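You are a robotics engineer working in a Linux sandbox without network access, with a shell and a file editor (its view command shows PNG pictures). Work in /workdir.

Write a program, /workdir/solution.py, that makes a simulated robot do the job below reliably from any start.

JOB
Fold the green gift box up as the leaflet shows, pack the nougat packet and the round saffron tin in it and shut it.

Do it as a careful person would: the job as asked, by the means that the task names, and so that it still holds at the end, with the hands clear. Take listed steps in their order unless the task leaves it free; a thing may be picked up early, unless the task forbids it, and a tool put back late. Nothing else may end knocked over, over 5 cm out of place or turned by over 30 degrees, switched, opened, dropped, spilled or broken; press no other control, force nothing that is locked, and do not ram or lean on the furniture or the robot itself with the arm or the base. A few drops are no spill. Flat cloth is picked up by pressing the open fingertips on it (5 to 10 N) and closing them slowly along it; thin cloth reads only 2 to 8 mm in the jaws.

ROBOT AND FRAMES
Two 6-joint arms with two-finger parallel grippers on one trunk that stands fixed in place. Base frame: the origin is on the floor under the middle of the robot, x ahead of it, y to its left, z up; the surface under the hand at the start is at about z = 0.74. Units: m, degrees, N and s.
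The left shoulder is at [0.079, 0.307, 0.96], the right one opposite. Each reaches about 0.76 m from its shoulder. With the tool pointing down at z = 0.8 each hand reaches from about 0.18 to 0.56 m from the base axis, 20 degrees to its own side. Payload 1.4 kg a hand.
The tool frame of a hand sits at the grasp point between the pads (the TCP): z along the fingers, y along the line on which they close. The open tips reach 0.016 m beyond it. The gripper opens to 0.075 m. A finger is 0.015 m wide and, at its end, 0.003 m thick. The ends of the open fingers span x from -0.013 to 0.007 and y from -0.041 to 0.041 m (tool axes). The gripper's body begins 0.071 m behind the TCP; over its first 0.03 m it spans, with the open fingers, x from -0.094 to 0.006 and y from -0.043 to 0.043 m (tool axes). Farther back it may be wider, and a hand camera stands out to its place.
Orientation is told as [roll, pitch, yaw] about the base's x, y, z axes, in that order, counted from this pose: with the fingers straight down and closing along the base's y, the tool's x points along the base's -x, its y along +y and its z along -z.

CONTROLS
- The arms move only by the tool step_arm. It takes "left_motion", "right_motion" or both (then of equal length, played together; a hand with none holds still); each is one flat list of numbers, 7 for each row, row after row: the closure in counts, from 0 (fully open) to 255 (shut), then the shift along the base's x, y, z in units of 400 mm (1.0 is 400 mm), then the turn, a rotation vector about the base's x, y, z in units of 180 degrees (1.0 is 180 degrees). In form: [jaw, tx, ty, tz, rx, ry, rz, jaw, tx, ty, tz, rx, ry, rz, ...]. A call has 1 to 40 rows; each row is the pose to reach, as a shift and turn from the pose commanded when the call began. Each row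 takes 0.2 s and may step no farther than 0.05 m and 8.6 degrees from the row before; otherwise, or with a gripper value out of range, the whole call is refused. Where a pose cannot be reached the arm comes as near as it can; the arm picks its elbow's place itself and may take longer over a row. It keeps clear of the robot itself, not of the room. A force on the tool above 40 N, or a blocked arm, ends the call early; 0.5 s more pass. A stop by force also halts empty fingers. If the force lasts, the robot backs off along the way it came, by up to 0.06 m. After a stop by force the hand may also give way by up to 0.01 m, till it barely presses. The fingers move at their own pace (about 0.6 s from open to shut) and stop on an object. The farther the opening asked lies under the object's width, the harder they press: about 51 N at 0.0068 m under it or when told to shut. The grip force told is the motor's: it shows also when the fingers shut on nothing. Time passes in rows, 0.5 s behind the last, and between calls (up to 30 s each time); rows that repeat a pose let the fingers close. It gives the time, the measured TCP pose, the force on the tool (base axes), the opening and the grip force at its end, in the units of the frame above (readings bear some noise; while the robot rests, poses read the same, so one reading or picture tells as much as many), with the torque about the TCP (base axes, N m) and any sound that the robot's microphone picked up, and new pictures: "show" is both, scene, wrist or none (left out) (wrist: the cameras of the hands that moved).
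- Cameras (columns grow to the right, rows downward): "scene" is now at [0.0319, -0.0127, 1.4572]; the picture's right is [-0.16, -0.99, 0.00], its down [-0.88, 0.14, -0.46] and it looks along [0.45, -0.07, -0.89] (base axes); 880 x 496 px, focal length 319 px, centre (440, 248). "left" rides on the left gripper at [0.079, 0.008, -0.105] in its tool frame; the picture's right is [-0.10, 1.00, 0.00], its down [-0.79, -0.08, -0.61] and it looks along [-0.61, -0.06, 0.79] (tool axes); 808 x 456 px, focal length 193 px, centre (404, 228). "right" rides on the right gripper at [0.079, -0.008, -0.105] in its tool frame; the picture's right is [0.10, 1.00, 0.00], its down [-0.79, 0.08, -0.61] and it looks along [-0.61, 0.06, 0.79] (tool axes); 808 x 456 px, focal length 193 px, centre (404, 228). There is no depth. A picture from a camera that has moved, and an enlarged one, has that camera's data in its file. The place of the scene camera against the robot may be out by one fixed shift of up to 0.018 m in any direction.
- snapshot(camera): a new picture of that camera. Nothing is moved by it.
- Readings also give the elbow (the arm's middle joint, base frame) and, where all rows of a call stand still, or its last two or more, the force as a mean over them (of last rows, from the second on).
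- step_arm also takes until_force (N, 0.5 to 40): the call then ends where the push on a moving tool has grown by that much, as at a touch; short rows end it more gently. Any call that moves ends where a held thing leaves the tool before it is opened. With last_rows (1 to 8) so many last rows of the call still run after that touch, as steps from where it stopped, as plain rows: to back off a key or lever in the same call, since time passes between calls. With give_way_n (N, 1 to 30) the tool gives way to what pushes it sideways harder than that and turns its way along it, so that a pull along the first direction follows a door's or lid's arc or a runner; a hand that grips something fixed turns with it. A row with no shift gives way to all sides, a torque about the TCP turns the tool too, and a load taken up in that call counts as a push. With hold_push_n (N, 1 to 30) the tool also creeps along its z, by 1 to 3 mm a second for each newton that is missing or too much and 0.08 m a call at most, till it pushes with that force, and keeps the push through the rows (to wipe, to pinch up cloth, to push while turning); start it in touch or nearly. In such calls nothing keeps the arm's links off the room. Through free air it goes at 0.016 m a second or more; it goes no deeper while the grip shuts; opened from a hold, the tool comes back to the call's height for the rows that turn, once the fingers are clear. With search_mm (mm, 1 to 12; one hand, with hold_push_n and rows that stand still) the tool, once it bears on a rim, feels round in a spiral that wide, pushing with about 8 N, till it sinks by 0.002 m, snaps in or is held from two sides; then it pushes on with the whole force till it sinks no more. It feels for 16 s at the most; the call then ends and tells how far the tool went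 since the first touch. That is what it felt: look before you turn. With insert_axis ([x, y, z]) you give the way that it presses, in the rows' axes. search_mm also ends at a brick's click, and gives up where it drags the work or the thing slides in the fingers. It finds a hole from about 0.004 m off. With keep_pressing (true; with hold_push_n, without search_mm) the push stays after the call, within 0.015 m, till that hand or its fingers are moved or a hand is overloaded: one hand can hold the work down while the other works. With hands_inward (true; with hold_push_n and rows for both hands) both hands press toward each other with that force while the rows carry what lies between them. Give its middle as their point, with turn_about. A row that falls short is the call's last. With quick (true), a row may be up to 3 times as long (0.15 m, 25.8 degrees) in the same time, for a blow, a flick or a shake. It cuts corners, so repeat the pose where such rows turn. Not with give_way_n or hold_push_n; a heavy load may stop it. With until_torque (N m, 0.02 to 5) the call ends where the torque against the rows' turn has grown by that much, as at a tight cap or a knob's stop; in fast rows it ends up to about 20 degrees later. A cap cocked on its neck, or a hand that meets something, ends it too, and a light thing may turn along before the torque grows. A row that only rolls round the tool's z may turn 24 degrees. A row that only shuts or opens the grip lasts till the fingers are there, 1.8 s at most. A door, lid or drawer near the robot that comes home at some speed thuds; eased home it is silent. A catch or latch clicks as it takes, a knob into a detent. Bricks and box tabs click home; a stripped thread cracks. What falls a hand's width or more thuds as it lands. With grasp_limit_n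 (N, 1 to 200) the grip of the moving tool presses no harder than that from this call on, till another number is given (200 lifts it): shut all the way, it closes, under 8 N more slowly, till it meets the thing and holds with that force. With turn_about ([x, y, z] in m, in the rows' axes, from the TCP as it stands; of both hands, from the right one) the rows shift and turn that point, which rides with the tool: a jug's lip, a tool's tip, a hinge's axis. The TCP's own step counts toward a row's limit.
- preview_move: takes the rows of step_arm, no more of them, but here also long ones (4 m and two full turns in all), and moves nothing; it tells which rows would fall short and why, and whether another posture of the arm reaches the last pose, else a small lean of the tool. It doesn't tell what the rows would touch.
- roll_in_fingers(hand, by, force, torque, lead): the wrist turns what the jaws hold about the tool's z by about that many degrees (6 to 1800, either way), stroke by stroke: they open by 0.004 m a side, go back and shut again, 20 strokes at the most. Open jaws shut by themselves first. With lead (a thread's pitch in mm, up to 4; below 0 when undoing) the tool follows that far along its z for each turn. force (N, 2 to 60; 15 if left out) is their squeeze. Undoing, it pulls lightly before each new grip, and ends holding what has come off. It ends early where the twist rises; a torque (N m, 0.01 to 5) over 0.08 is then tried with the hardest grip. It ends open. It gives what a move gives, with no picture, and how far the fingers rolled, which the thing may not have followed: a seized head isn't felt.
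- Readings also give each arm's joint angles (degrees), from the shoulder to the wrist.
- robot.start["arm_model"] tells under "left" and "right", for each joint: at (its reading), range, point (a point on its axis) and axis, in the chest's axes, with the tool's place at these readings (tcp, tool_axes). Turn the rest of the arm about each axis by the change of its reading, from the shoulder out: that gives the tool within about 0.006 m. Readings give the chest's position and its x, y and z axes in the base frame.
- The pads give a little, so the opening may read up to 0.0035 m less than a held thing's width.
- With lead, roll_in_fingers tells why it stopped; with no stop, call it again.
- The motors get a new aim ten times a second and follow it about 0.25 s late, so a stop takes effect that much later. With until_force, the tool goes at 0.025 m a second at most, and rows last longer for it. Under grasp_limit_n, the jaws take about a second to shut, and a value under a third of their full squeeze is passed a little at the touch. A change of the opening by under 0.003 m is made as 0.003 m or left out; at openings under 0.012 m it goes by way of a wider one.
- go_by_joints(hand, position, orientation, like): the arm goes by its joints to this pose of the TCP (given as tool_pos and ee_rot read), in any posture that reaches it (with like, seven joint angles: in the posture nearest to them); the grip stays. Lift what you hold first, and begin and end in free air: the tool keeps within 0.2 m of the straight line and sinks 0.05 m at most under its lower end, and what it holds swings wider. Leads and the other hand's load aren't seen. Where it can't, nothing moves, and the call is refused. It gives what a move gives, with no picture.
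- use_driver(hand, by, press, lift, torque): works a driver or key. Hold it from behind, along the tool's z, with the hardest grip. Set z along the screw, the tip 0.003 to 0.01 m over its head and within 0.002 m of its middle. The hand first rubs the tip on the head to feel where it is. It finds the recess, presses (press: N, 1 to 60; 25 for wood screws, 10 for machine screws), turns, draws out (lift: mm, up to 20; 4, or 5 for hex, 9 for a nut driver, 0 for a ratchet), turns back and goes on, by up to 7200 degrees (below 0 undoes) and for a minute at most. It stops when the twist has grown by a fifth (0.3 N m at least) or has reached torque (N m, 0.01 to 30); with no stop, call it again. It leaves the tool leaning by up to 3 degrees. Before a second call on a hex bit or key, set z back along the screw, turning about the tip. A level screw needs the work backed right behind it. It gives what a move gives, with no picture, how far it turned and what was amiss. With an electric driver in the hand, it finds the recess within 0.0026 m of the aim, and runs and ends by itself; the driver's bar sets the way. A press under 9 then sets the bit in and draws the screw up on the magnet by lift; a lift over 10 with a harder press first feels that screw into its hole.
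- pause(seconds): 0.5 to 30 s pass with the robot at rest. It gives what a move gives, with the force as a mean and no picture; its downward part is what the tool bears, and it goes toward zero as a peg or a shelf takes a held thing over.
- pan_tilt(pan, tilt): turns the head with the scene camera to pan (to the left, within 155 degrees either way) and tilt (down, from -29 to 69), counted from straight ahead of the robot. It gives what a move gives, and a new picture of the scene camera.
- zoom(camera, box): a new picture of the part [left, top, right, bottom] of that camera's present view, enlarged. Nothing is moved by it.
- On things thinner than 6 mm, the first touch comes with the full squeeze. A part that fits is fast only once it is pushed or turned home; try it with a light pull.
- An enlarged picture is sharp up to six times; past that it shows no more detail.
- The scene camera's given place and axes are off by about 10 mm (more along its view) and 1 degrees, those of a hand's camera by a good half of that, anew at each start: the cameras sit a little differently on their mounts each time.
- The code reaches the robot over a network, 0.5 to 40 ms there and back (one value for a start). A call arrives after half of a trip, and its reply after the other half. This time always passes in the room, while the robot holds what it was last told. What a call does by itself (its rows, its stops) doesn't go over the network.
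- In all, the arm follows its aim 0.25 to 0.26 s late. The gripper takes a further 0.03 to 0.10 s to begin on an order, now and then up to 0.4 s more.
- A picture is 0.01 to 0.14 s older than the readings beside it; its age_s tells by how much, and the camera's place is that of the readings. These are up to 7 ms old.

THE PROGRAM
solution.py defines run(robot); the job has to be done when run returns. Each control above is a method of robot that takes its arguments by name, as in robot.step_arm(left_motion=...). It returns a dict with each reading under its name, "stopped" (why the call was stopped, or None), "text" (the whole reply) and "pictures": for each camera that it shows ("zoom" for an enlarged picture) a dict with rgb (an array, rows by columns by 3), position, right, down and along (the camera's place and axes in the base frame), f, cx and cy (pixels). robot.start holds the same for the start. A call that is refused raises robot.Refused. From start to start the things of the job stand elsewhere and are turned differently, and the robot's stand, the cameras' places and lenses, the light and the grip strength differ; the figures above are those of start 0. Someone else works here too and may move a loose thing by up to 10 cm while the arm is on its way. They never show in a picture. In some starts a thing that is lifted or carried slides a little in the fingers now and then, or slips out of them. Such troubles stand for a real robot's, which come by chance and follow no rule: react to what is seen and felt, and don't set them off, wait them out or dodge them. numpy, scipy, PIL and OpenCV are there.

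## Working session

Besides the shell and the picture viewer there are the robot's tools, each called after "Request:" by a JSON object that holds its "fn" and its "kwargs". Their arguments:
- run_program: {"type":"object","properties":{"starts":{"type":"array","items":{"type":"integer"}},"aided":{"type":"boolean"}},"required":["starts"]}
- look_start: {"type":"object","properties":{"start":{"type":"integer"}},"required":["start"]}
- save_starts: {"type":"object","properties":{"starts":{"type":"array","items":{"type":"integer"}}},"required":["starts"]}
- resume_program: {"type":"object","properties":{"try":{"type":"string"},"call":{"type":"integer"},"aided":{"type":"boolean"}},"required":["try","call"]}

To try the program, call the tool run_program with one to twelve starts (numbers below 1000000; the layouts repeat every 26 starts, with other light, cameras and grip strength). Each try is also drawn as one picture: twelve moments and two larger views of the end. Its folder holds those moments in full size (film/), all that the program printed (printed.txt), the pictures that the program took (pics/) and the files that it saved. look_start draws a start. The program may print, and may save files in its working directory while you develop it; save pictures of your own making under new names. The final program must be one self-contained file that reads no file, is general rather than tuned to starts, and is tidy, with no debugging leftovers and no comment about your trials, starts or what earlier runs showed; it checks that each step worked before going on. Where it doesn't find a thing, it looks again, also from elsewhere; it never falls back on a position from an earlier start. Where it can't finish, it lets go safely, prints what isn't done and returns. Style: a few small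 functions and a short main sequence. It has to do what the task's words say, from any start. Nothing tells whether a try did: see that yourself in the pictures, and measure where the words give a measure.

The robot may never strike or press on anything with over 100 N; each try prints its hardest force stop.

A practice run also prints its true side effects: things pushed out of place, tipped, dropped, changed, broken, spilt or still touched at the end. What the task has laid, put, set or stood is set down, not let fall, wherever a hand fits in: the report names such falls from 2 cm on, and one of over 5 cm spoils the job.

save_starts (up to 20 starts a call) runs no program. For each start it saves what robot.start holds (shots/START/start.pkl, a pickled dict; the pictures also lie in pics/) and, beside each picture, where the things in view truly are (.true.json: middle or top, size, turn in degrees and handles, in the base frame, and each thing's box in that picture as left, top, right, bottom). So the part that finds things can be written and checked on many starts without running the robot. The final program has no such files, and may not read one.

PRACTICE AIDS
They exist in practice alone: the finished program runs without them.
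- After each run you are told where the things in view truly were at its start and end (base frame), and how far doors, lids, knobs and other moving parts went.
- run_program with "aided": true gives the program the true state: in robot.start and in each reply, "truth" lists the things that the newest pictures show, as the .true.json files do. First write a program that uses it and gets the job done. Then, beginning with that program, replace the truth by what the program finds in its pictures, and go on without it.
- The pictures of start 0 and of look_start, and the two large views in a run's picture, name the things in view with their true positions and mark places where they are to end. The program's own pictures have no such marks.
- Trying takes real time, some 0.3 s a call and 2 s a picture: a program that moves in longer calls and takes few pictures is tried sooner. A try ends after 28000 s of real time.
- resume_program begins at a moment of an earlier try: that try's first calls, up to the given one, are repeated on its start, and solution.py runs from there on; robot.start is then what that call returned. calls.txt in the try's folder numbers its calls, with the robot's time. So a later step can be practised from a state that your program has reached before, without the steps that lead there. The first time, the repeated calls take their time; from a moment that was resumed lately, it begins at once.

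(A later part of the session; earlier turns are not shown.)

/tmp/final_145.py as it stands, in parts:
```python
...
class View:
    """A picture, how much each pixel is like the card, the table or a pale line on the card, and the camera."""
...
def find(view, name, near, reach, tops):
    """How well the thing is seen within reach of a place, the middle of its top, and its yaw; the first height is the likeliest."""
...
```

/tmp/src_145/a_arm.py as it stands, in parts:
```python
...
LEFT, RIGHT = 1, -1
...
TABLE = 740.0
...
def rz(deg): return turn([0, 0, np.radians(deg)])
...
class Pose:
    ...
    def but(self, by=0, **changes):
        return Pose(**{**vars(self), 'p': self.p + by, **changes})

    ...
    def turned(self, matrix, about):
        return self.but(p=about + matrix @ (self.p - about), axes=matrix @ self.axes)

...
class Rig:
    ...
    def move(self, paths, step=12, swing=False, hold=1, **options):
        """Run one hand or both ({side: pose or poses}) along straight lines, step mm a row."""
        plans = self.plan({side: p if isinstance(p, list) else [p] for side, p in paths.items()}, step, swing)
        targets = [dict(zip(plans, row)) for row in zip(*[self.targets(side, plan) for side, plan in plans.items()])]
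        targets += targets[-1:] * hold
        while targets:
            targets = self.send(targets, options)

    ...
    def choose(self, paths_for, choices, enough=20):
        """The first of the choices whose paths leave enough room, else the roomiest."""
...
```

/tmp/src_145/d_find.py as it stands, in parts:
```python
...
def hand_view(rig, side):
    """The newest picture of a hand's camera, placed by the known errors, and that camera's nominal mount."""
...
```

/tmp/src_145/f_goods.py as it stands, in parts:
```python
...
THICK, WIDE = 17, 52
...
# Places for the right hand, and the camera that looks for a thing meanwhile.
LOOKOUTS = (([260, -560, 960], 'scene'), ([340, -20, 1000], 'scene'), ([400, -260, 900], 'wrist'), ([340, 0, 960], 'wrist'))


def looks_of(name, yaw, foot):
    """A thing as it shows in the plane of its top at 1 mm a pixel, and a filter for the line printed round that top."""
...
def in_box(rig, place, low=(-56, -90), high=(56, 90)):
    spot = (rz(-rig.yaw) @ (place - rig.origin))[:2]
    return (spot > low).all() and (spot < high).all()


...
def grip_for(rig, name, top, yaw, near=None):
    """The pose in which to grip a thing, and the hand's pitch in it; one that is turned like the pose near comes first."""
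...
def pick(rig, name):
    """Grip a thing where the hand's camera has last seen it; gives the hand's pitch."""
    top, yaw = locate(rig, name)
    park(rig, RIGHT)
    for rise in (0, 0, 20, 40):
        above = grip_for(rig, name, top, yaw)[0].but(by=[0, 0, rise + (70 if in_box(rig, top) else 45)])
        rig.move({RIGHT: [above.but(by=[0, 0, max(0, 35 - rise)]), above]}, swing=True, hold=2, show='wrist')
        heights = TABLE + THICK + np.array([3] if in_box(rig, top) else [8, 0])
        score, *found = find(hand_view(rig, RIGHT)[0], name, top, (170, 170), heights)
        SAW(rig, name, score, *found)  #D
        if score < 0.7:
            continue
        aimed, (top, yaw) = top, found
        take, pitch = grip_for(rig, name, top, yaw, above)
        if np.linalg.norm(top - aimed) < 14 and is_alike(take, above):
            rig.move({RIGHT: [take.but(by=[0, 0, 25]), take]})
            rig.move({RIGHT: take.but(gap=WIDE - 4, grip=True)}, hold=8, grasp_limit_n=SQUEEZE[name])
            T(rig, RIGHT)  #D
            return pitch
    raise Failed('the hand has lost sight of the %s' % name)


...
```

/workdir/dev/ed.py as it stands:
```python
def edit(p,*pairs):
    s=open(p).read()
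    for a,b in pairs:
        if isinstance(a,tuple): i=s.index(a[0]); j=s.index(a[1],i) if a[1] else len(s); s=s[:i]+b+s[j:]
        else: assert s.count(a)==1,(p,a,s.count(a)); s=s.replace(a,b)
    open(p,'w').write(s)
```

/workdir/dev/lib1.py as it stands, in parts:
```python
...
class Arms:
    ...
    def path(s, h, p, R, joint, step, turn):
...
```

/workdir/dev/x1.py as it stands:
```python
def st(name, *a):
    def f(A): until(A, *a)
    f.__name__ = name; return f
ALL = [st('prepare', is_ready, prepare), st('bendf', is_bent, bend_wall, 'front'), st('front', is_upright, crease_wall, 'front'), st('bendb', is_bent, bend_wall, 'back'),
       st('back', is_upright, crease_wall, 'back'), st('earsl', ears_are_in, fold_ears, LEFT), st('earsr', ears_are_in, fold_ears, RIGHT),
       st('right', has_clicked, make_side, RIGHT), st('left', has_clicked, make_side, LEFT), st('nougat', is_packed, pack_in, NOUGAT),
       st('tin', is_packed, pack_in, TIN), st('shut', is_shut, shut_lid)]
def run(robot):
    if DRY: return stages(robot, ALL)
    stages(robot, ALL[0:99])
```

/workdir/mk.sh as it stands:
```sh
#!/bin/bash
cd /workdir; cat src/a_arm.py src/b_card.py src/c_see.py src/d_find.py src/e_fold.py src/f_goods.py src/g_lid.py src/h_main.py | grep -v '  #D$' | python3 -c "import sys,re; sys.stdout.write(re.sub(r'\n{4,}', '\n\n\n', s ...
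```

View /tmp/m2.png

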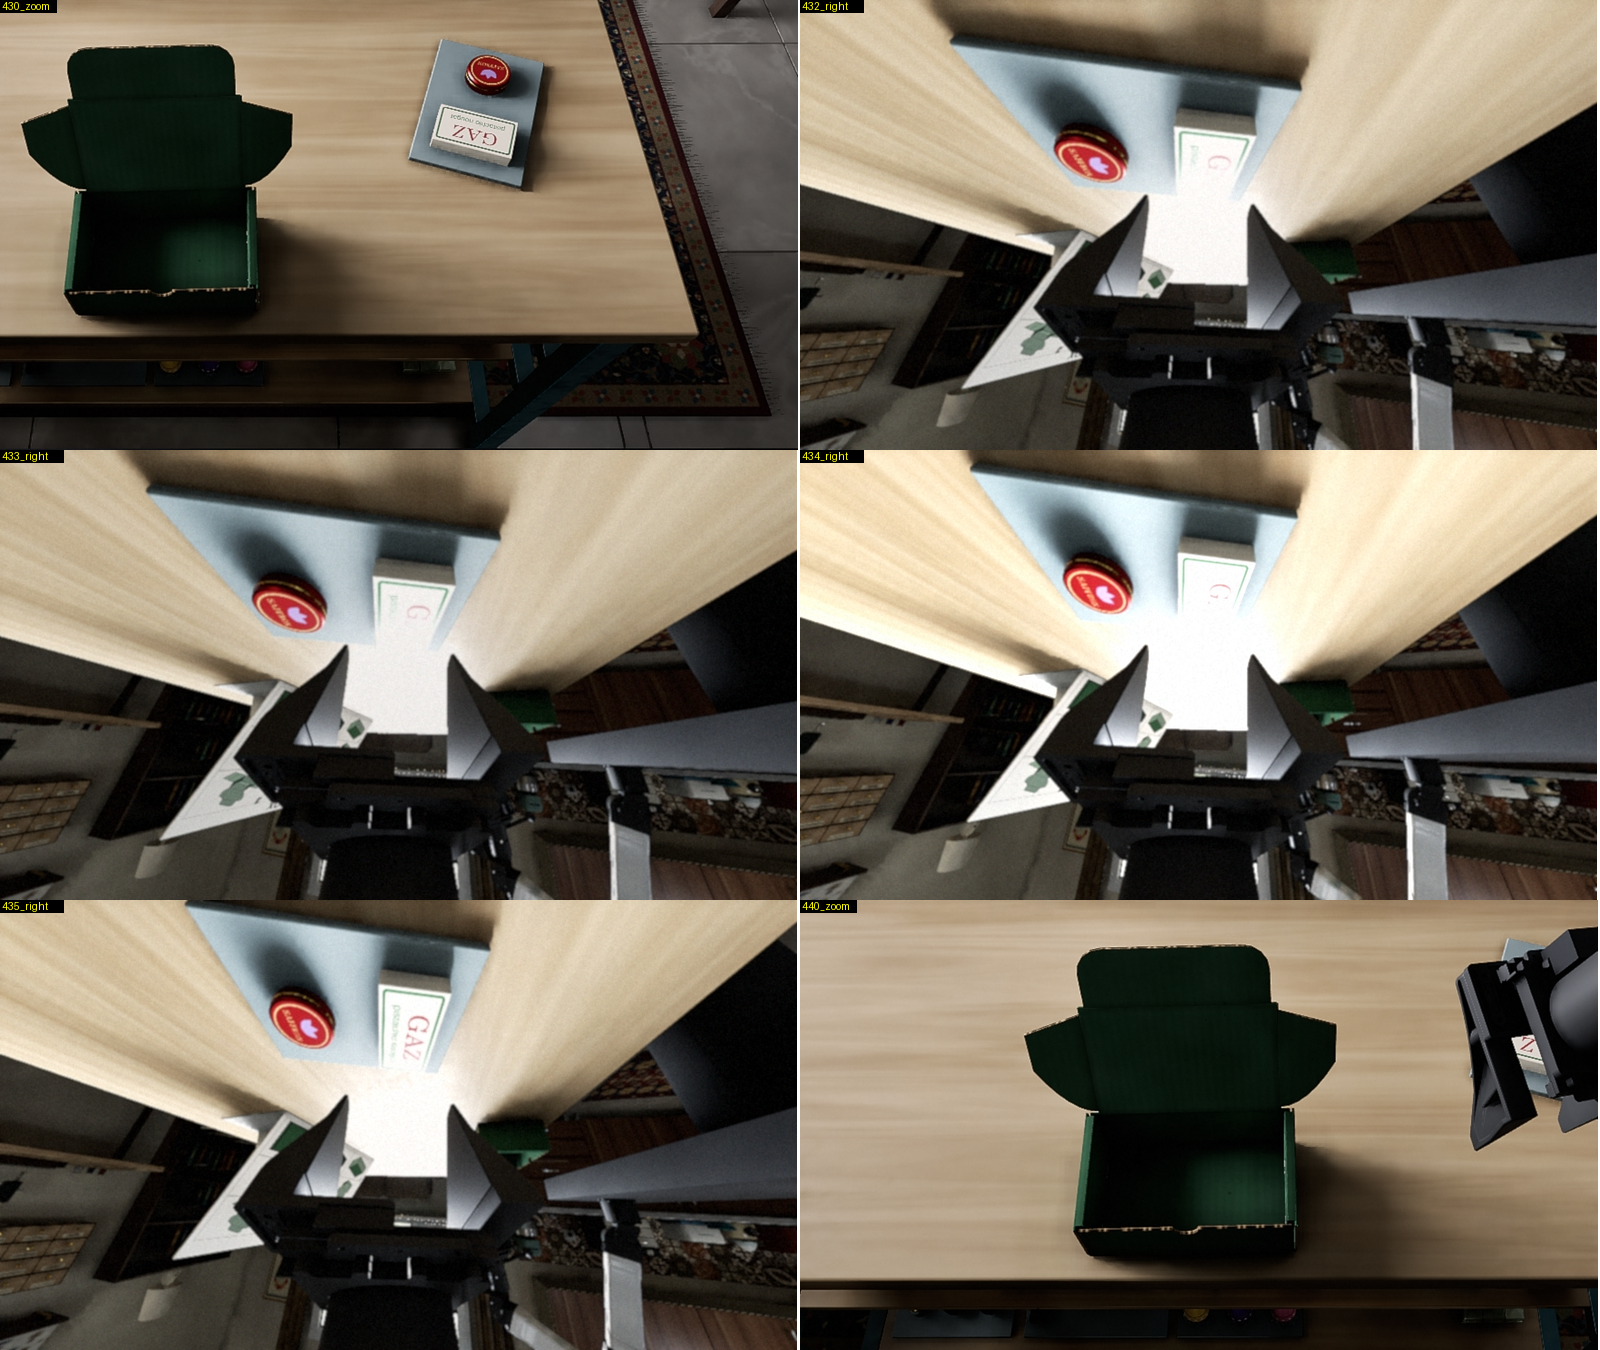

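```bash
cd /workdir && cat src/d_find.py && sed -n 1,400p src/a_arm.py | head -330 && ls dev
```

```text
# Hand poses (fingertip, then lean, pitch and yaw) from which a hand's camera sees the flat blank.
VIEWS = [(-60, 60, 130, 10, 0, 0), (0, 90, 130, 25, 5, 80), (-30, 30, 130, 20, 20, 40), (0, 0, 110, 50, -10, -30),
         (-20, 20, 110, 50, 30, -30), (-40, 160, 110, 65, 25, -20), (-100, 160, 110, 0, 20, -30), (-40, 80, 70, -10, 10, -30),
         (80, 180, 90, -10, 30, 90), (-20, 40, 70, 20, 30, 120), (40, 100, 110, 40, 25, 110), (60, 120, 90, 40, -10, 90),
         (30, 90, 70, 30, -5, 70)]
PARK = {LEFT: [350, 400, 930], RIGHT: [350, -160, 930]}


def park(rig, *sides):
    poses = {s: rig.in_room(s, PARK[s], aim(20, 10, 20), rig.at(s).gap if rig.at(s) else 0) for s in sides}
    rig.move(poses, swing=True)
    for side, pose in poses.items():
        if np.linalg.norm(rig.tip(side) - pose.p) > 9: LOG('  park', side, I(rig.tip(side) - pose.p))  #D
        if rig.arms[side].astray or np.linalg.norm(rig.tip(side) - pose.p) > 18:
            rig.restart(side)
            rig.move({side: pose}, swing=True)


def glance(rig, place, width):
    """An enlarged picture of the scene camera."""
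    middle, size = rig.scene.project(place), rig.scene.f * width / np.array([1660, 2945])
    reply = rig.robot.zoom(camera='scene', box=[int(v) for v in (*(middle - size), *(middle + size))])
    return View(reply['pictures']['zoom'], (rig.scene.place, rig.scene.axes))


def starts_for(rig, view):
    return (rig.origin, rig.yaw), search_box(view, rig.origin, rig.yaw, rig.folds)


def sees_box(rig, view):
    """Measure where the box is, if this view shows it."""
    count, origin, yaw = max((fit_box(view, *start, rig.folds) for start in starts_for(rig, view)), key=lambda fit: fit[0])
    LOOKED(rig, view, count, origin, yaw, rig.folds)  #D
    if count >= 50:
        rig.view = view
        rig.set_box(origin, yaw)
    return count >= 50


def look(rig):
    if not any(sees_box(rig, glance(rig, rig.origin + [75, 0, 0], width)) for width in (780, 1200)):
        raise Failed('the box is not to be seen')


def measure(rig, side, **ranges):
    """Note the angles of these creases that best explain the last look, and give the first."""
    def score(angles):
        rig.expect(side, **dict(zip(ranges, angles)))
        box = rig.origin, rig.yaw, rig.folds
        lines = [view.pixels(*box, s, panel, LINES[panel], 1) for s in ([side] if side else NAME) for panel in panels]
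        return (view.shape(view.rims(*box)) * seen).sum() + 300 * sample(view.pale, np.vstack(lines)).sum()
    view, seen, panels = rig.view, rig.view.green - rig.view.bare, [name.replace('_', ' ') for name in ranges]
    best = max(product(*ranges.values()), key=score)
    rig.expect(side, **dict(zip(ranges, best)))
    LOG('  measured', side, dict(zip(ranges, best)), [LAST.get((side, p)) for p in panels])  #D
    return best[0]


def camera_on_blank(rig, view):
    """How many points agree, and the camera's place and axes in the frame of the flat blank."""
    fits, given = [], (view.place, view.axes)
    for origin, yaw in starts_for(rig, view):
        view.place, view.axes = given
        fits.append((fit_camera(view, origin, yaw), rz(-yaw) @ (view.place - origin), rz(-yaw) @ view.axes))
    return max(fits, key=lambda fit: fit[0])


def hand_view(rig, side):
    """The newest picture of a hand's camera, placed by the known errors, and that camera's nominal mount."""
    arm = rig.arms[side]
    view, q = View(rig.reply['pictures'][arm.name]), arm.read(rig.reply)
    tcp, rot = arm.forward(q)[:2]
    shift, tilt = rot.T @ (view.place - tcp), rot.T @ view.axes
    tcp, rot = arm.forward(q + arm.error)[:2]
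    view.place, view.axes = tcp + rot @ (shift + arm.mount[:3]), rot @ turn(arm.mount[3:]) @ tilt
    return view, shift, tilt


def shoot(rig, side, where):
    """The joint readings, the camera's nominal mount and its true place over the blank, or None."""
    pose = Pose(where[:3], aim(*where[3:]))
    if rig.room({side: [pose]}) < 8:
        return None
    rig.move({side: pose}, swing=True, hold=2, show='wrist')
    view, shift, tilt = hand_view(rig, side)
    count, place, axes = camera_on_blank(rig, view)
    return (side, rig.arms[side].read(rig.reply), shift, tilt, place, axes) if count > 110 else None


def fit_arms(rig, shots):
    """Find the errors of the joints and camera mounts, and the blank's true place, that explain the shots."""
    spread = np.r_[20, 20, 1.5, np.tile(np.r_[[0.045] * 6, [5] * 3, [0.01] * 3], 2)]

    def unpack(x):
        x = x * spread
        return rig.origin + [*x[:2], 0], rig.yaw + x[2], {LEFT: x[3:15], RIGHT: x[15:]}

    def misses(x):
        (origin, yaw, errors), out = unpack(x), [x]
        for side, q, shift, tilt, place, axes in shots:
            tcp, rot = rig.arms[side].forward(q + errors[side][:6])[:2]
            out += [tcp + rot @ (shift + errors[side][6:9]) - origin - rz(yaw) @ place,
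                    230 * turn_vector(rot @ turn(errors[side][9:]) @ tilt @ (rz(yaw) @ axes).T)]
        return np.concatenate(out)
    fit = least_squares(misses, np.zeros(len(spread)), loss='soft_l1', f_scale=2)
    origin, yaw, errors = unpack(fit.x)
    for side, arm in rig.arms.items():
        arm.error, arm.mount = np.split(errors[side], 2)
        LOG('cal', NAME[side], np.degrees(arm.error), errors[side][6:9], np.degrees(errors[side][9:]))  #D
    LOG('res', np.sqrt((fit.fun[27:].reshape(-1, 6) ** 2).mean(0)), np.abs(fit.fun[27:]).max().round(1), len(shots))  #D
    pickle.dump(shots, open('shots%d.pkl' % len(shots), 'wb'))  #D
    rig.set_box(origin, yaw)


def calibrate(rig, count):
    """Learn the arms' errors and the scene camera's place from the flat blank, which must lie still meanwhile."""
    look(rig)
    for _ in range(3):
        before, shots = rig.origin, {}
        for side in NAME:
            shots[side] = list(islice(filter(None, (shoot(rig, side, where) for where in VIEWS)), count))
            park(rig, side)
        look(rig)
        if np.linalg.norm(rig.origin - before) < 2 and min(map(len, shots.values())) >= count / 2:
            break
    else:
        raise Failed('the hands cannot get a steady view of the blank')
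    _, place, axes = camera_on_blank(rig, rig.view)
    fit_arms(rig, shots[LEFT] + shots[RIGHT])
    rig.scene.place, rig.scene.axes = rig.origin + rz(rig.yaw) @ place, rz(rig.yaw) @ axes


def find_blank(rig):
    park(rig, LEFT, RIGHT)
    for pan in (0, 25, -25):
        rig.scene = View(rig.robot.pan_tilt(pan=pan, tilt=62)['pictures']['scene'])
        if sees_box(rig, rig.scene):
            return
    raise Failed('the blank is not to be seen')
"""Fold the green gift box, pack the nougat packet and the saffron tin in it, and shut it."""
import contextlib
import re
from itertools import islice, product

import cv2
import numpy as np
from scipy.ndimage import map_coordinates
from scipy.optimize import least_squares

# Lengths are in mm. The box frame has its origin under the middle of the box's floor, x toward
# the lid, y to the left and z up. Hand poses are written for the left hand and mirrored for the right.
LEFT, RIGHT = 1, -1
NAME = {LEFT: 'left', RIGHT: 'right'}
TABLE = 740.0
TRIES = 6
FELL_SHORT = re.compile(r'(\w+) hand out of reach.*row (\d+):.*short by (?!0\.0 m).*')
STIFFNESS = np.array([80, 80, 80, 10, 10, 10]) * 1000.0
EASY_POSTURE = np.radians([0, 30, 80, 30, 90, 0])
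# Spheres (x, y, z, radius) that wrap the hand, in tool axes.
HAND_SPHERES = np.array([[0, 30, 0, 15], [0, -30, 0, 15], [-75, 28, -72, 25], [-75, -28, -72, 25], [-20, 28, -72, 25],
                         [-20, -28, -72, 25], [-44, 0, -135, 42], [30, 0, -130, 25], [95, 0, -115, 36]])


class Failed(Exception):
    """A step did not work."""


def turn(vector):
    return cv2.Rodrigues(np.asarray(vector, float))[0]


def turn_vector(matrix):
    return cv2.Rodrigues(matrix)[0].ravel()


def rx(deg): return turn([np.radians(deg), 0, 0])
def ry(deg): return turn([0, np.radians(deg), 0])
def rz(deg): return turn([0, 0, np.radians(deg)])
def sin(deg): return np.sin(np.radians(deg))
def cos(deg): return np.cos(np.radians(deg))


def aim(lean=0, pitch=0, yaw=0):
    """Tool axes: the hand leans outward and toward the robot; at yaw 90 the jaws close along x."""
    return rx(-lean) @ ry(-pitch) @ rz(-yaw) @ np.diag([-1.0, 1, -1])


class Pose:
    """A fingertip's place, the tool's axes, the opening, which tip (1, -1, 0 for midway) and the force and torque to exert."""

    def __init__(self, p, axes, gap=0, tip=0, force=(0, 0, 0), grip=False, torque=(0, 0, 0)):
        self.p, self.axes, self.gap, self.tip = np.array(p, float), axes, gap, tip
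        self.force, self.grip, self.torque = np.array(force, float), grip, np.array(torque, float)

    def but(self, by=0, **changes):
        return Pose(**{**vars(self), 'p': self.p + by, **changes})

    def slack(self):
        return self.but(force=(0, 0, 0), torque=(0, 0, 0))

    def back(self, distance):
        return self.slack().but(by=-distance * self.axes[:, 2])

    def turned(self, matrix, about):
        return self.but(p=about + matrix @ (self.p - about), axes=matrix @ self.axes)

    def toward(self, other, t):
        def mix(a, b): return a + t * (b - a)
        axes = turn(t * turn_vector(other.axes @ self.axes.T)) @ self.axes
        return Pose(mix(self.p, other.p), axes, mix(self.gap, other.gap), mix(self.tip, other.tip),
                    mix(self.force, other.force), other.grip, mix(self.torque, other.torque))

    def rows_to(self, other, step):
        angle = np.degrees(np.linalg.norm(turn_vector(other.axes @ self.axes.T)))
        return max(np.linalg.norm(other.p - self.p) / step, angle / min(6, step / 2 + 1),
                   np.linalg.norm(other.force - self.force) / 2.5, abs(other.gap - self.gap) / 15)

    def offset(self):
        return np.array([1.5, self.tip * (self.gap / 2 + 1), 16])

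    def jaw(self):
        return 255 if self.grip else int(round(255 * (1 - np.clip(self.gap, 0, 75) / 75)))


class Arm:
    """Kinematics of one arm, and the joint angles that it was last sent to."""

    def __init__(self, start, side):
        model, used = start['arm_model'][NAME[side]], [0, 1, 3, 4, 5, 6]
        chest = np.array(start['chest position'])
        self.side, self.name = side, NAME[side]
        self.at, self.limits = np.radians(model['at'])[used], np.radians(model['range'])[used]
        self.points = (np.array(model['point'])[used] + chest) * 1000
        self.axes = np.array([a / np.linalg.norm(a) for a in np.array(model['axis'])[used]])
        self.tcp, self.tool = (np.array(model['tcp']) + chest) * 1000, turn(turn_vector(np.array(model['tool_axes']).T))
        self.error, self.mount = np.zeros(6), np.zeros(6)
        self.sent, self.wanted, self.lead, self.pose = self.read(start), self.read(start), np.zeros(6), None
        self.target, self.astray = np.r_[self.sent, 0], False

    def read(self, reply):
        return np.radians(np.delete(reply[self.name + '_joint angles'], 2))

    def forward(self, q):
        """TCP, tool axes, Jacobian and a point on each joint's axis."""
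        rot, shift, axes, points = np.eye(3), np.zeros(3), [], []
        for axis, point, angle in zip(self.axes, self.points, q - self.at):
            axes.append(rot @ axis)
            points.append(rot @ point + shift)
            rot = rot @ turn(axis * angle)
            shift = points[-1] - rot @ point
        tcp, axes, points = rot @ self.tcp + shift, np.array(axes), np.array(points)
        return tcp, rot @ self.tool, np.vstack([np.cross(axes, tcp - points).T, axes.T]), points

    def inverse(self, tcp, axes, q):
        """Joint readings that truly put the tool there, or None."""
        weight = np.array([1, 1, 1, 200, 200, 200])
        for q in (q, EASY_POSTURE):
            for _ in range(40):
                p, rot, jac, _ = self.forward(q + self.error)
                miss, jac = np.r_[tcp - p, turn_vector(axes @ rot.T)] * weight, jac * weight[:, None]
                if np.linalg.norm(miss) < 0.05:
                    return q
                step = np.linalg.solve(jac.T @ jac + 30 * np.eye(6), jac.T @ miss)
                q = np.clip(q + step * min(1, 0.4 / np.abs(step).max()), *self.limits.T)
        return None

    def lag(self, q):
        """How far each joint trails its command; the shoulder's friction grows with the arm's reach."""
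        joints = self.forward(q)[3]
        elbow, wrist = (joints[[2, 4]] - joints[1])[:, :2] @ (joints[4] - joints[1])[:2] / np.linalg.norm((joints[4] - joints[1])[:2])
        return np.radians([0.3, 0.35 + abs(0.00105 * elbow + 0.00175 * wrist), 0.75, 0.8, 0.88, 0.75])

    def rows_between(self, q0, q1):
        (p0, r0), (p1, r1) = self.forward(q0)[:2], self.forward(q1)[:2]
        turns = np.degrees([np.linalg.norm(turn_vector(r1 @ r0.T)), *np.abs(q1 - q0)])
        return int(max(np.linalg.norm(p1 - p0) / 45, *turns / 7.8)) + 1

    def spheres(self, q):
        tcp, rot, _, j = self.forward(q)
        links = [j[4], j[3], (2 * j[3] + j[2]) / 3, (j[3] + 2 * j[2]) / 3, j[2]]
        return np.vstack([tcp + HAND_SPHERES[:, :3] @ rot.T, links]), np.r_[HAND_SPHERES[:, 3], 50, 59, 50, 50, 60]


class Rig:
    """Moves both arms through poses given in the box frame, allowing for their soft, sticky joints."""

    def __init__(self, robot):
        self.robot, self.reply = robot, robot.start
        self.arms = {side: Arm(robot.start, side) for side in NAME}
        self.origin, self.yaw, self.folds = np.array([370, 130, TABLE]), 0.0, {(0, 'floor'): 0}
        self.scene, self.view, self.berth = None, None, None
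        self.ready, self.clicks, self.laid = False, 0, set()

    def frame(self, side):
        return rz(self.yaw) @ np.diag([1.0, side, 1])

    def expect(self, side=0, **angles):
        """Note the angles at which creases should now stand; side 0 is for those in the middle."""
        self.folds.update({(side, panel.replace('_', ' ')): angle for panel, angle in angles.items()})

    def in_room(self, side, place, axes, gap=0):
        """The pose for a place in the base frame."""
        return Pose(self.frame(side).T @ (place - self.origin), rz(-side * self.yaw) @ axes, gap)

    def tool(self, side, pose):
        frame = self.frame(side)
        return self.origin + frame @ (pose.p - pose.axes @ pose.offset()), frame @ pose.axes @ np.diag([1.0, side, 1])

    def pose_of(self, side, q, like):
        tcp, rot = self.arms[side].forward(q + self.arms[side].error)[:2]
        axes = self.frame(side).T @ rot @ np.diag([1.0, side, 1])
        return like.but(p=self.frame(side).T @ (tcp - self.origin) + axes @ like.offset(), axes=axes)

    def tip(self, side):
        """Where the fingertip is by the readings."""
        arm = self.arms[side]
        return self.pose_of(side, arm.read(self.reply), arm.pose).p

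    def at(self, side):
        return self.arms[side].pose

    def set_box(self, origin, yaw):
        self.origin, self.yaw = np.array(origin, float), yaw
        for side, arm in self.arms.items():
            arm.pose = arm.pose and self.pose_of(side, arm.wanted, arm.pose)

    def solve(self, side, pose, q):
        q = self.arms[side].inverse(*self.tool(side, pose), q)
        if q is None:
            raise Failed('the %s hand cannot reach %s' % (NAME[side], pose.p.round()))
        return q

    def plan(self, paths, step, swing):
        """Joint angles and poses, row by row, for hands that keep in step; with swing, the first pose is reached by the joints."""
        rows = {side: [(self.arms[side].wanted, self.at(side))] for side in paths}
        for index, goals in enumerate(zip(*paths.values())):
            legs = [(side, goal, *rows[side][-1]) for side, goal in zip(paths, goals)]
            if swing and index == 0:
                changes = [self.solve(side, goal, q) - q for side, goal, q, _ in legs]
                count = int(np.degrees(np.abs(changes).max()) / 4) + 1
                for (side, goal, q, _), change in zip(legs, changes):
                    rows[side] += [(q + change * (i + 1) / count, goal) for i in range(count)]
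                continue
            count = int(max(last.rows_to(goal, step) for _, goal, _, last in legs)) + 1
            for side, goal, q, last in legs:
                for i in range(count):
                    between = last.toward(goal, (i + 1) / count)
                    q = self.solve(side, between, q)
                    rows[side].append((q, between))
        return {side: plan[1:] for side, plan in rows.items()}

    def targets(self, side, rows):
        """Joint targets that lead the wanted ones by the friction's lag and by the force to exert."""
        arm, out = self.arms[side], []
        for q, pose in rows:
            arm.lead = np.clip(arm.lead + (q - arm.wanted) / np.radians(0.15), -1, 1)
            arm.wanted, arm.pose = q, pose
            load = np.r_[self.frame(side) @ pose.force, side * self.frame(side) @ pose.torque]
            push = arm.forward(q + arm.error)[2].T @ load / STIFFNESS
            target = np.clip(q + arm.lag(q) * arm.lead + push, arm.limits[:, 0] + 0.005, arm.limits[:, 1] - 0.005)
            arm.target = np.r_[target, pose.jaw()]
            out.append(arm.target)
        return out

    def rows_for(self, targets):
        """The rows of one call toward the targets, and after each row: how many targets are met and the joint angles sent."""
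        sent = [{side: arm.sent for side, arm in self.arms.items()}]
        starts = {side: self.arms[side].forward(sent[0][side])[:2] for side in targets[0]}
        motions, met = {side: [] for side in starts}, [0]
        while met[-1] < len(targets) and len(met) <= 40:
            row, now = targets[met[-1]], dict(sent[-1])
            parts = max(self.arms[side].rows_between(now[side], target[:6]) for side, target in row.items())
            for side, target in row.items():
                now[side] = now[side] + (target[:6] - now[side]) / parts
                (p0, r0), (p, r) = starts[side], self.arms[side].forward(now[side])[:2]
                motions[side] += np.r_[target[6], (p - p0) / 400, turn_vector(r @ r0.T) / np.pi].tolist()
            met.append(met[-1] + (parts == 1))
            sent.append(now)
        return {NAME[side] + '_motion': motion for side, motion in motions.items()}, met, sent

    def send(self, targets, options):
        """One call with the first of the targets (rows of {side: joints and jaw}); gives those that remain."""
        (motions, met, sent), before = self.rows_for(targets), self.reply
        try:
            self.reply = self.robot.step_arm(**motions, **options)
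        except self.robot.Refused as refusal:
            self.abandon(refusal)
        self.clicks += self.reply['text'].count('click')
        stopped, short = self.reply['stopped'], FELL_SHORT.search(self.reply['text'])
        jolted = any(self.was_jolted(side, before) for side in NAME if side not in targets[0])
        for side, arm in self.arms.items():
            arm.sent = arm.read(self.reply) if stopped or jolted else sent[int(short[2]) if short else -1][side]
            arm.astray |= not stopped and (jolted or bool(short) and arm.name == short[1])
        if jolted or 'left the tool' in (stopped or ''):
            row = re.search(r'row (\d+)', self.reply['text'])
            return self.ease_into(targets[met[int(row[1]) - 1 if row else -2]:])
        if stopped or short:
            self.abandon(stopped or short[0])
        return targets[met[-1]:]

    def was_jolted(self, side, before):
        """Whether a hand at rest has stopped the last call, or has given way from its press; both arms then go slack."""
        if self.reply['stopped']:
            return NAME[side] + ' hand' in self.reply['stopped']
        pressed, presses = (reply[NAME[side] + '_ft_force'][2] for reply in (before, self.reply))
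        if self.at(side).force[2] < -14 and pressed > 10 and presses < 6: LOG('  JOLT', side, pressed, presses)  #D
        return self.at(side).force[2] < -14 and pressed > 10 and presses < 6

    def ease_into(self, targets):
        """The targets for both arms, after rows that slowly build the forces up again."""
        rows = [{side: row.get(side, arm.target) for side, arm in self.arms.items()} for row in targets]
        slack = {side: np.r_[arm.sent, rows[0][side][6]] for side, arm in self.arms.items()}
        return [{side: slack[side] + t * (rows[0][side] - slack[side]) for side in NAME} for t in np.arange(1, 6) / 6] + rows

    def abandon(self, why):
        """Give a move up, and count on from where the arms are."""
        for side, arm in self.arms.items():
            arm.wanted, arm.lead = arm.read(self.reply), np.zeros(6)
            arm.pose = self.pose_of(side, arm.wanted, arm.pose.slack())
        raise Failed('a move ended early: %s' % why)

    def move(self, paths, step=12, swing=False, hold=1, **options):
        """Run one hand or both ({side: pose or poses}) along straight lines, step mm a row."""
        plans = self.plan({side: p if isinstance(p, list) else [p] for side, p in paths.items()}, step, swing)
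        targets = [dict(zip(plans, row)) for row in zip(*[self.targets(side, plan) for side, plan in plans.items()])]
        targets += targets[-1:] * hold
        while targets:
            targets = self.send(targets, options)

    def restart(self, side):
        """Command an arm that has strayed to where it is, so that later moves count from a known pose."""
        arm, now = self.arms[side], self.reply
        with contextlib.suppress(self.robot.Refused):
            self.reply = self.robot.go_by_joints(hand=arm.name, position=now[arm.name + '_tool_pos'],
                                                 orientation=now[arm.name + '_ee_rot'], like=now[arm.name + '_joint angles'])
            arm.sent, arm.wanted, arm.astray = arm.read(now), arm.read(now), False

    def width(self, side):
        return self.reply[NAME[side] + '_grip_width'] * 1000

    def room(self, paths):
        """Least slack (mm or degrees) along the paths: to joint limits, the trunk and the other arm."""
        slack, spheres = [], {s: [a.spheres(a.wanted)] for s, a in self.arms.items()}
        for side, poses in paths.items():
            arm, q, spheres[side] = self.arms[side], EASY_POSTURE, []
            for pose in poses:
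                q = arm.inverse(*self.tool(side, pose), q)
                if q is None:
                    return -99
                slack.append(3 * np.degrees(np.abs(arm.limits - q[:, None]).min()))
                centres, radii = arm.spheres(q)
                spheres[side].append((centres, radii))
                slack.append((np.linalg.norm(np.maximum(centres[:, [0, 2]] - [160, 875], 0), axis=1) - radii).min())
        slack += [(np.linalg.norm(a[:, None] - b, axis=2) - ra[:, None] - rb).min()
                  for a, ra in spheres[LEFT] for b, rb in spheres[RIGHT]]
        return min(slack)

    def choose(self, paths_for, choices, enough=20):
        """The first of the choices whose paths leave enough room, else the roomiest."""
        rooms = []
        for choice in choices:
            rooms.append(self.room(paths_for(choice)))
            if rooms[-1] >= enough:
                break
        return choices[int(np.argmax(rooms))]

c3.py
cal.py
cal2.py
col.py
col2.py
crop.py
design.py
dry.py
e1.py
e2.py
e3.py
e4.py
e5.py
e6.py
ed.py
fr.py
g.py
goods.py
h.py
kin.py
lay.py
lib0.py
lib1.py
lib2.py
lk.py
m.py
r.sh
s1.py
s1_old.py
s1_v2.py
s2.py
s3.py
scan.py
t1.py
t2.py
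t3.py
v1.py
v10.py
v11.py
v12.py
v13.py
v2.py
v3.py
v4.py
v5.py
v6.py
v7.py
v8.py
v9.py
vis0.py
x1.py
x1_click.py
x1_front.py
x1_left.py
x1_main.py
x1_old.py
```

```bash
cd /workdir && cat > /tmp/f171.py <<'EOF'
import json, glob, numpy as np, cv2, importlib.util, sys
spec = importlib.util.spec_from_file_location('s', '/tmp/final_145.py'); s = importlib.util.module_from_spec(spec); spec.loader.exec_module(s)
def load(p):
    d = json.load(open(p[:-4] + '.json')); d['rgb'] = cv2.imread(p)[..., ::-1]; return s.View(d)
for p in sorted(glob.glob('runs/145_start171/pics/*_right.png'))[-12:]:
    v = load(p)
    sc, top, yaw = s.find(v, s.NOUGAT, np.array([539, -248, 765.]), (170, 170), s.TABLE + 17 + np.array([8, 0]))
    print(p[-14:], round(sc, 2), top, yaw, v.place)
EOF
python3 /tmp/f171.py; cat dev/v13.py | head -70; grep -n "def SAW" -A14 dev/x1.py src/*.py b.sh | head -40; grep -h "saw" runs/144_*/log.txt | head -40; cat src/h_main.py
```

```text
/406_right.png 0.59 [ 429. -302.  765.] -18 [ 502.6 -378.   860.8]
/408_right.png 0.59 [ 428. -301.  765.] -18 [ 503.  -377.9  860.1]
/409_right.png 0.61 [ 634. -360.  765.] -18 [ 503.8 -378.2  881.3]
/410_right.png 0.63 [ 641. -357.  765.] -18 [ 501.9 -378.4  901.5]
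/419_right.png 0.58 [ 430. -302.  765.] -18 [ 502.  -377.7  860.5]
/420_right.png 0.58 [ 430. -302.  765.] -18 [ 503.3 -377.9  861. ]
/421_right.png 0.61 [ 635. -360.  765.] -18 [ 503.6 -377.8  881.8]
/422_right.png 0.63 [ 641. -356.  765.] -18 [ 503.  -377.9  901.3]
/432_right.png 0.59 [ 428. -302.  765.] -18 [ 502.3 -378.8  860.6]
/433_right.png 0.57 [ 430. -302.  765.] -18 [ 502.8 -378.1  860.4]
/434_right.png 0.63 [ 634. -361.  765.] -18 [ 503.3 -378.5  881. ]
/435_right.png 0.62 [ 527. -251.  765.] 68 [ 502.9 -378.5  902. ]
import sys; sys.path.insert(0,'/workdir')
import pickle, time, glob, cv2, numpy as np, solution as S
from solution import *
S.DRY=True
class A(Rig):
    def __init__(s): pass
for run in sorted(glob.glob('/workdir/runs/1[23][61]_start*')):
    if '/121_' in run or '/136_' in run: continue
    o=[]; last={}
    for f in sorted(glob.glob(run+'/look*.pkl')):
        d=pickle.load(open(f,'rb')); fo=d['before'][2]
        last.update({key(t['name']):t['now'] for t in d['truth'] or [] if 'now' in t})
        if d['where'] not in('hold_down',): continue
        if fo.get((0,'front'),0)<7: side,w=-1,'front'
        elif fo.get((0,'front'),0)>80 and fo.get((0,'back'),0)<7: side,w=1,'back'
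        else: continue
        r=A(); r.view=View({**d['pic'],'rgb':cv2.imdecode(d['pic']['rgb'],-1)},d['cam']); r.origin,r.yaw,r.folds=d['after']; r.folds=dict(r.folds)
        o.append('%s %d[%.0f]'%(w[0],measure(r,side,**{w+'_ear':range(0,46,3)}),last.get((side,w+' ear'),-1)))
    print(run[-11:],*o)


def prepare(rig):
    """Find the blank, draw it where both hands reach it and its flaps lie clear, and calibrate the arms on it."""
    find_blank(rig)
    calibrate(rig, 3)
    rig.berth = min(410, rig.origin[0] + 108), np.clip(clear_of_board(rig), 130, 192)
    LOG('berth', I(rig.berth))  #D
    park(rig, RIGHT)
    slide(rig, *rig.berth, 1.5, 8)
    calibrate(rig, 13)
    rig.ready = True


def is_ready(rig):
    return rig.ready


def until(rig, done, step, *args):
    """Repeat a step till, with the hands withdrawn, its check passes."""
    for _ in range(TRIES):
        try:
            step(rig, *args)
        except (Failed, rig.robot.Refused) as trouble:
            print('Interrupted:', trouble)
            LOG('TROUBLE', str(trouble)[:110], ['%s:%d' % (f.name, f.lineno) for f in traceback.extract_tb(trouble.__traceback__)][1:-1])  #D
        withdraw(rig)
        if done(rig, *args):
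            return
        LOG('RETRY', step.__name__, *args)  #D
    raise Failed('a step failed %d times' % TRIES)


# Each step: its name, its check, its action and what they apply to.
STEPS = [
    ('find the blank', is_ready, prepare),
    ('bend the front wall', is_bent, bend_wall, 'front'),
    ('stand the front wall up', is_upright, crease_wall, 'front'),
    ('bend the back wall', is_bent, bend_wall, 'back'),
    ('stand the back wall up', is_upright, crease_wall, 'back'),
    ('fold the left ears in', ears_are_in, fold_ears, LEFT),
    ('fold the right ears in', ears_are_in, fold_ears, RIGHT),
    ('roll and lock the right wall', has_clicked, make_side, RIGHT),
    ('roll and lock the left wall', has_clicked, make_side, LEFT),
    ('pack the nougat packet', is_packed, pack_in, NOUGAT),
    ('pack the saffron tin', is_packed, pack_in, TIN),
    ('shut the lid', is_shut, shut_lid),
]


def run(robot):
    rig = Rig(robot)
    for index, (_, *step) in enumerate(STEPS):
        try:
            until(rig, *step)
        except (Failed, robot.Refused) as trouble:
            print('Stopped: %s. Not done: %s.' % (trouble, ', '.join(name for name, *_ in STEPS[index:])))
            return
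    print('The box is folded, packed and shut.')
```

```bash
cd /workdir && cat dev/goods.py && cat mk.sh b.sh && grep -n "^MIDDLE\|MIDDLE =" src/*.py && python3 - <<'EOF'
import sys; sys.path.insert(0, 'dev')
from ed import edit
edit('src/f_goods.py',
("""LOOKOUTS = (([260, -560, 960], 'scene'), ([340, -20, 1000], 'scene'), ([400, -260, 900], 'wrist'), ([340, 0, 960], 'wrist'))
""", """LOOKOUTS = (([260, -560, 960], 'scene'), ([340, -20, 1000], 'scene'), ([400, -260, 900], 'wrist'), ([340, 0, 960], 'wrist'))
# How much higher, and how far round a thing, the hand looks before it grips; glare may hide the thing from one side.
PEEKS = ((0, 0), (0, 0), (20, 45), (20, -45), (40, 0), (80, 0))
"""),
("""    for rise in (0, 0, 20, 40):
        above = grip_for(rig, name, top, yaw)[0].but(by=[0, 0, rise + (70 if in_box(rig, top) else 45)])
        rig.move({RIGHT: [above.but(by=[0, 0, max(0, 35 - rise)]), above]}, swing=True, hold=2, show='wrist')
        heights = TABLE + THICK + np.array([3] if in_box(rig, top) else [8, 0])
        score, *found = find(hand_view(rig, RIGHT)[0], name, top, (170, 170), heights)
""", """    for rise, swivel in PEEKS:
        height, floors, swivel = (70, [3], 0) if in_box(rig, top) else (45, [8, 0], swivel)
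        above = grip_for(rig, name, top, yaw)[0].but(by=[0, 0, height + rise])
        peek = rig.choose(lambda pose: {RIGHT: [pose]}, [above.turned(rz(swivel), above.p), above], 5)
        rig.move({RIGHT: [peek.but(by=[0, 0, max(0, 35 - rise)]), peek]}, swing=True, hold=2, show='wrist')
        score, *found = find(hand_view(rig, RIGHT)[0], name, top, (170, 170), TABLE + THICK + np.array(floors))
"""))
EOF
grep -n "def pick" -A26 src/f_goods.py
```

```text
"""least clearance of the right hand to the goods and the board, per layout, up to the packing"""
import sys,os; sys.path.insert(0,'/workdir/dev'); sys.path.insert(0,'/workdir')
lays=[int(a) for a in sys.argv[1:]]; sys.argv=sys.argv[:1]
src=open('/workdir/dev/dry.py').read().split("CHK=os.environ")[0]; exec(src)
from lay import lay
S.clear_of_board=type(S.slide)(REAL.__code__,vars(S)) if 0 else None
import re; code=open('/workdir/solution.py').read(); exec(re.search(r'def clear_of_board.*?\n\n\n',code,re.S)[0],vars(S))
def plan(A,paths,step,swing):
    out=pl(A,paths,step,swing)
    if -1 in out and not any(f.name=='pack_in' for f in traceback.extract_stack()):
        for q,p in out[-1][::2]+out[-1][-1:]:
            P=col.parts(A.pose_of(-1,q,p))
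            for k,v in P.items():
                w=A.origin+v@A.frame(-1).T
                for n,(c,yaw,h) in G.items():
                    if n!='board' and A.laid: continue
                    d=np.linalg.norm(np.maximum(np.abs((w-c)@S.rz(yaw))-h,0),axis=1).min()
                    key=where()+' '+k+'/'+n
                    if d<LIM: W[key]=min(d,W.get(key,99))
    return out
import traceback
LIM=float(os.environ.get('LIM',14)); S.Rig.plan=plan
def loc(A,name):
    if name in A.laid: return A.origin+[8,-S.ACROSS[name],20],0
    g=G[name[:3]]; return g[0]+[0,0,8.5],(g[1]+90)%180-90
S.locate=loc
for n in lays:
    T=lay(n); c=lambda k:np.array(T[k]['centre'])*1000; yaw=T['nougat packet']['yaw']
    G={'nou':(c('nougat packet'),yaw,[45,26,8.5]),'saf':(c('round saffron tin'),yaw,[24,24,8.5])}
    G['board']=(np.r_[(c('nougat packet')+c('round saffron tin'))[:2]/2,744],yaw,[65,95,4]); W={}
    F=Fake([*c('green gift box')[:2],740.]); B=[]
    ob=S.slide
    def sl(A,*a): B.append(np.round(A.berth)); ob(A,*a)
    S.slide=sl
    with contextlib.redirect_stdout(io.StringIO()),contextlib.redirect_stderr(io.StringIO()): S.run(F)
    S.slide=ob
    print(n,B[0],'; '.join('%s %.0f'%kv for kv in W.items()))
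#!/bin/bash
cd /workdir; cat src/a_arm.py src/b_card.py src/c_see.py src/d_find.py src/e_fold.py src/f_goods.py src/g_lid.py src/h_main.py | grep -v '  #D$' | python3 -c "import sys,re; sys.stdout.write(re.sub(r'\n{4,}', '\n\n\n', sys.stdin.read()))" > solution.py; python3 -m py_compile solution.py; python3 -m pyflakes solution.py 2>/dev/null; wc solution.py
#!/bin/bash
cd /workdir; cat src/a_arm.py src/b_card.py src/c_see.py src/d_find.py dev/h.py src/e_fold.py src/f_goods.py src/g_lid.py src/h_main.py dev/x1.py > solution.py; python3 -m py_compile solution.py
src/e_fold.py:6:MIDDLE = (389, 92, 1)
92:def pick(rig, name):
93-    """Grip a thing where the hand's camera has last seen it; gives the hand's pitch."""
94-    top, yaw = locate(rig, name)
95-    park(rig, RIGHT)
96-    for rise, swivel in PEEKS:
97-        height, floors, swivel = (70, [3], 0) if in_box(rig, top) else (45, [8, 0], swivel)
98-        above = grip_for(rig, name, top, yaw)[0].but(by=[0, 0, height + rise])
99-        peek = rig.choose(lambda pose: {RIGHT: [pose]}, [above.turned(rz(swivel), above.p), above], 5)
100-        rig.move({RIGHT: [peek.but(by=[0, 0, max(0, 35 - rise)]), peek]}, swing=True, hold=2, show='wrist')
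101-        score, *found = find(hand_view(rig, RIGHT)[0], name, top, (170, 170), TABLE + THICK + np.array(floors))
102-        SAW(rig, name, score, *found)  #D
103-        if score < 0.7:
104-            continue
105-        aimed, (top, yaw) = top, found
106-        take, pitch = grip_for(rig, name, top, yaw, above)
107-        if np.linalg.norm(top - aimed) < 14 and is_alike(take, above):
108-            rig.move({RIGHT: [take.but(by=[0, 0, 25]), take]})
109-            rig.move({RIGHT: take.but(gap=WIDE - 4, grip=True)}, hold=8, grasp_limit_n=SQUEEZE[name])
110-            T(rig, RIGHT)  #D
111-            return pitch
112-    raise Failed('the hand has lost sight of the %s' % name)
113-
114-
115-def is_loaded(rig):
116-    return abs(rig.width(RIGHT) - WIDE) < 8
117-
118-
```

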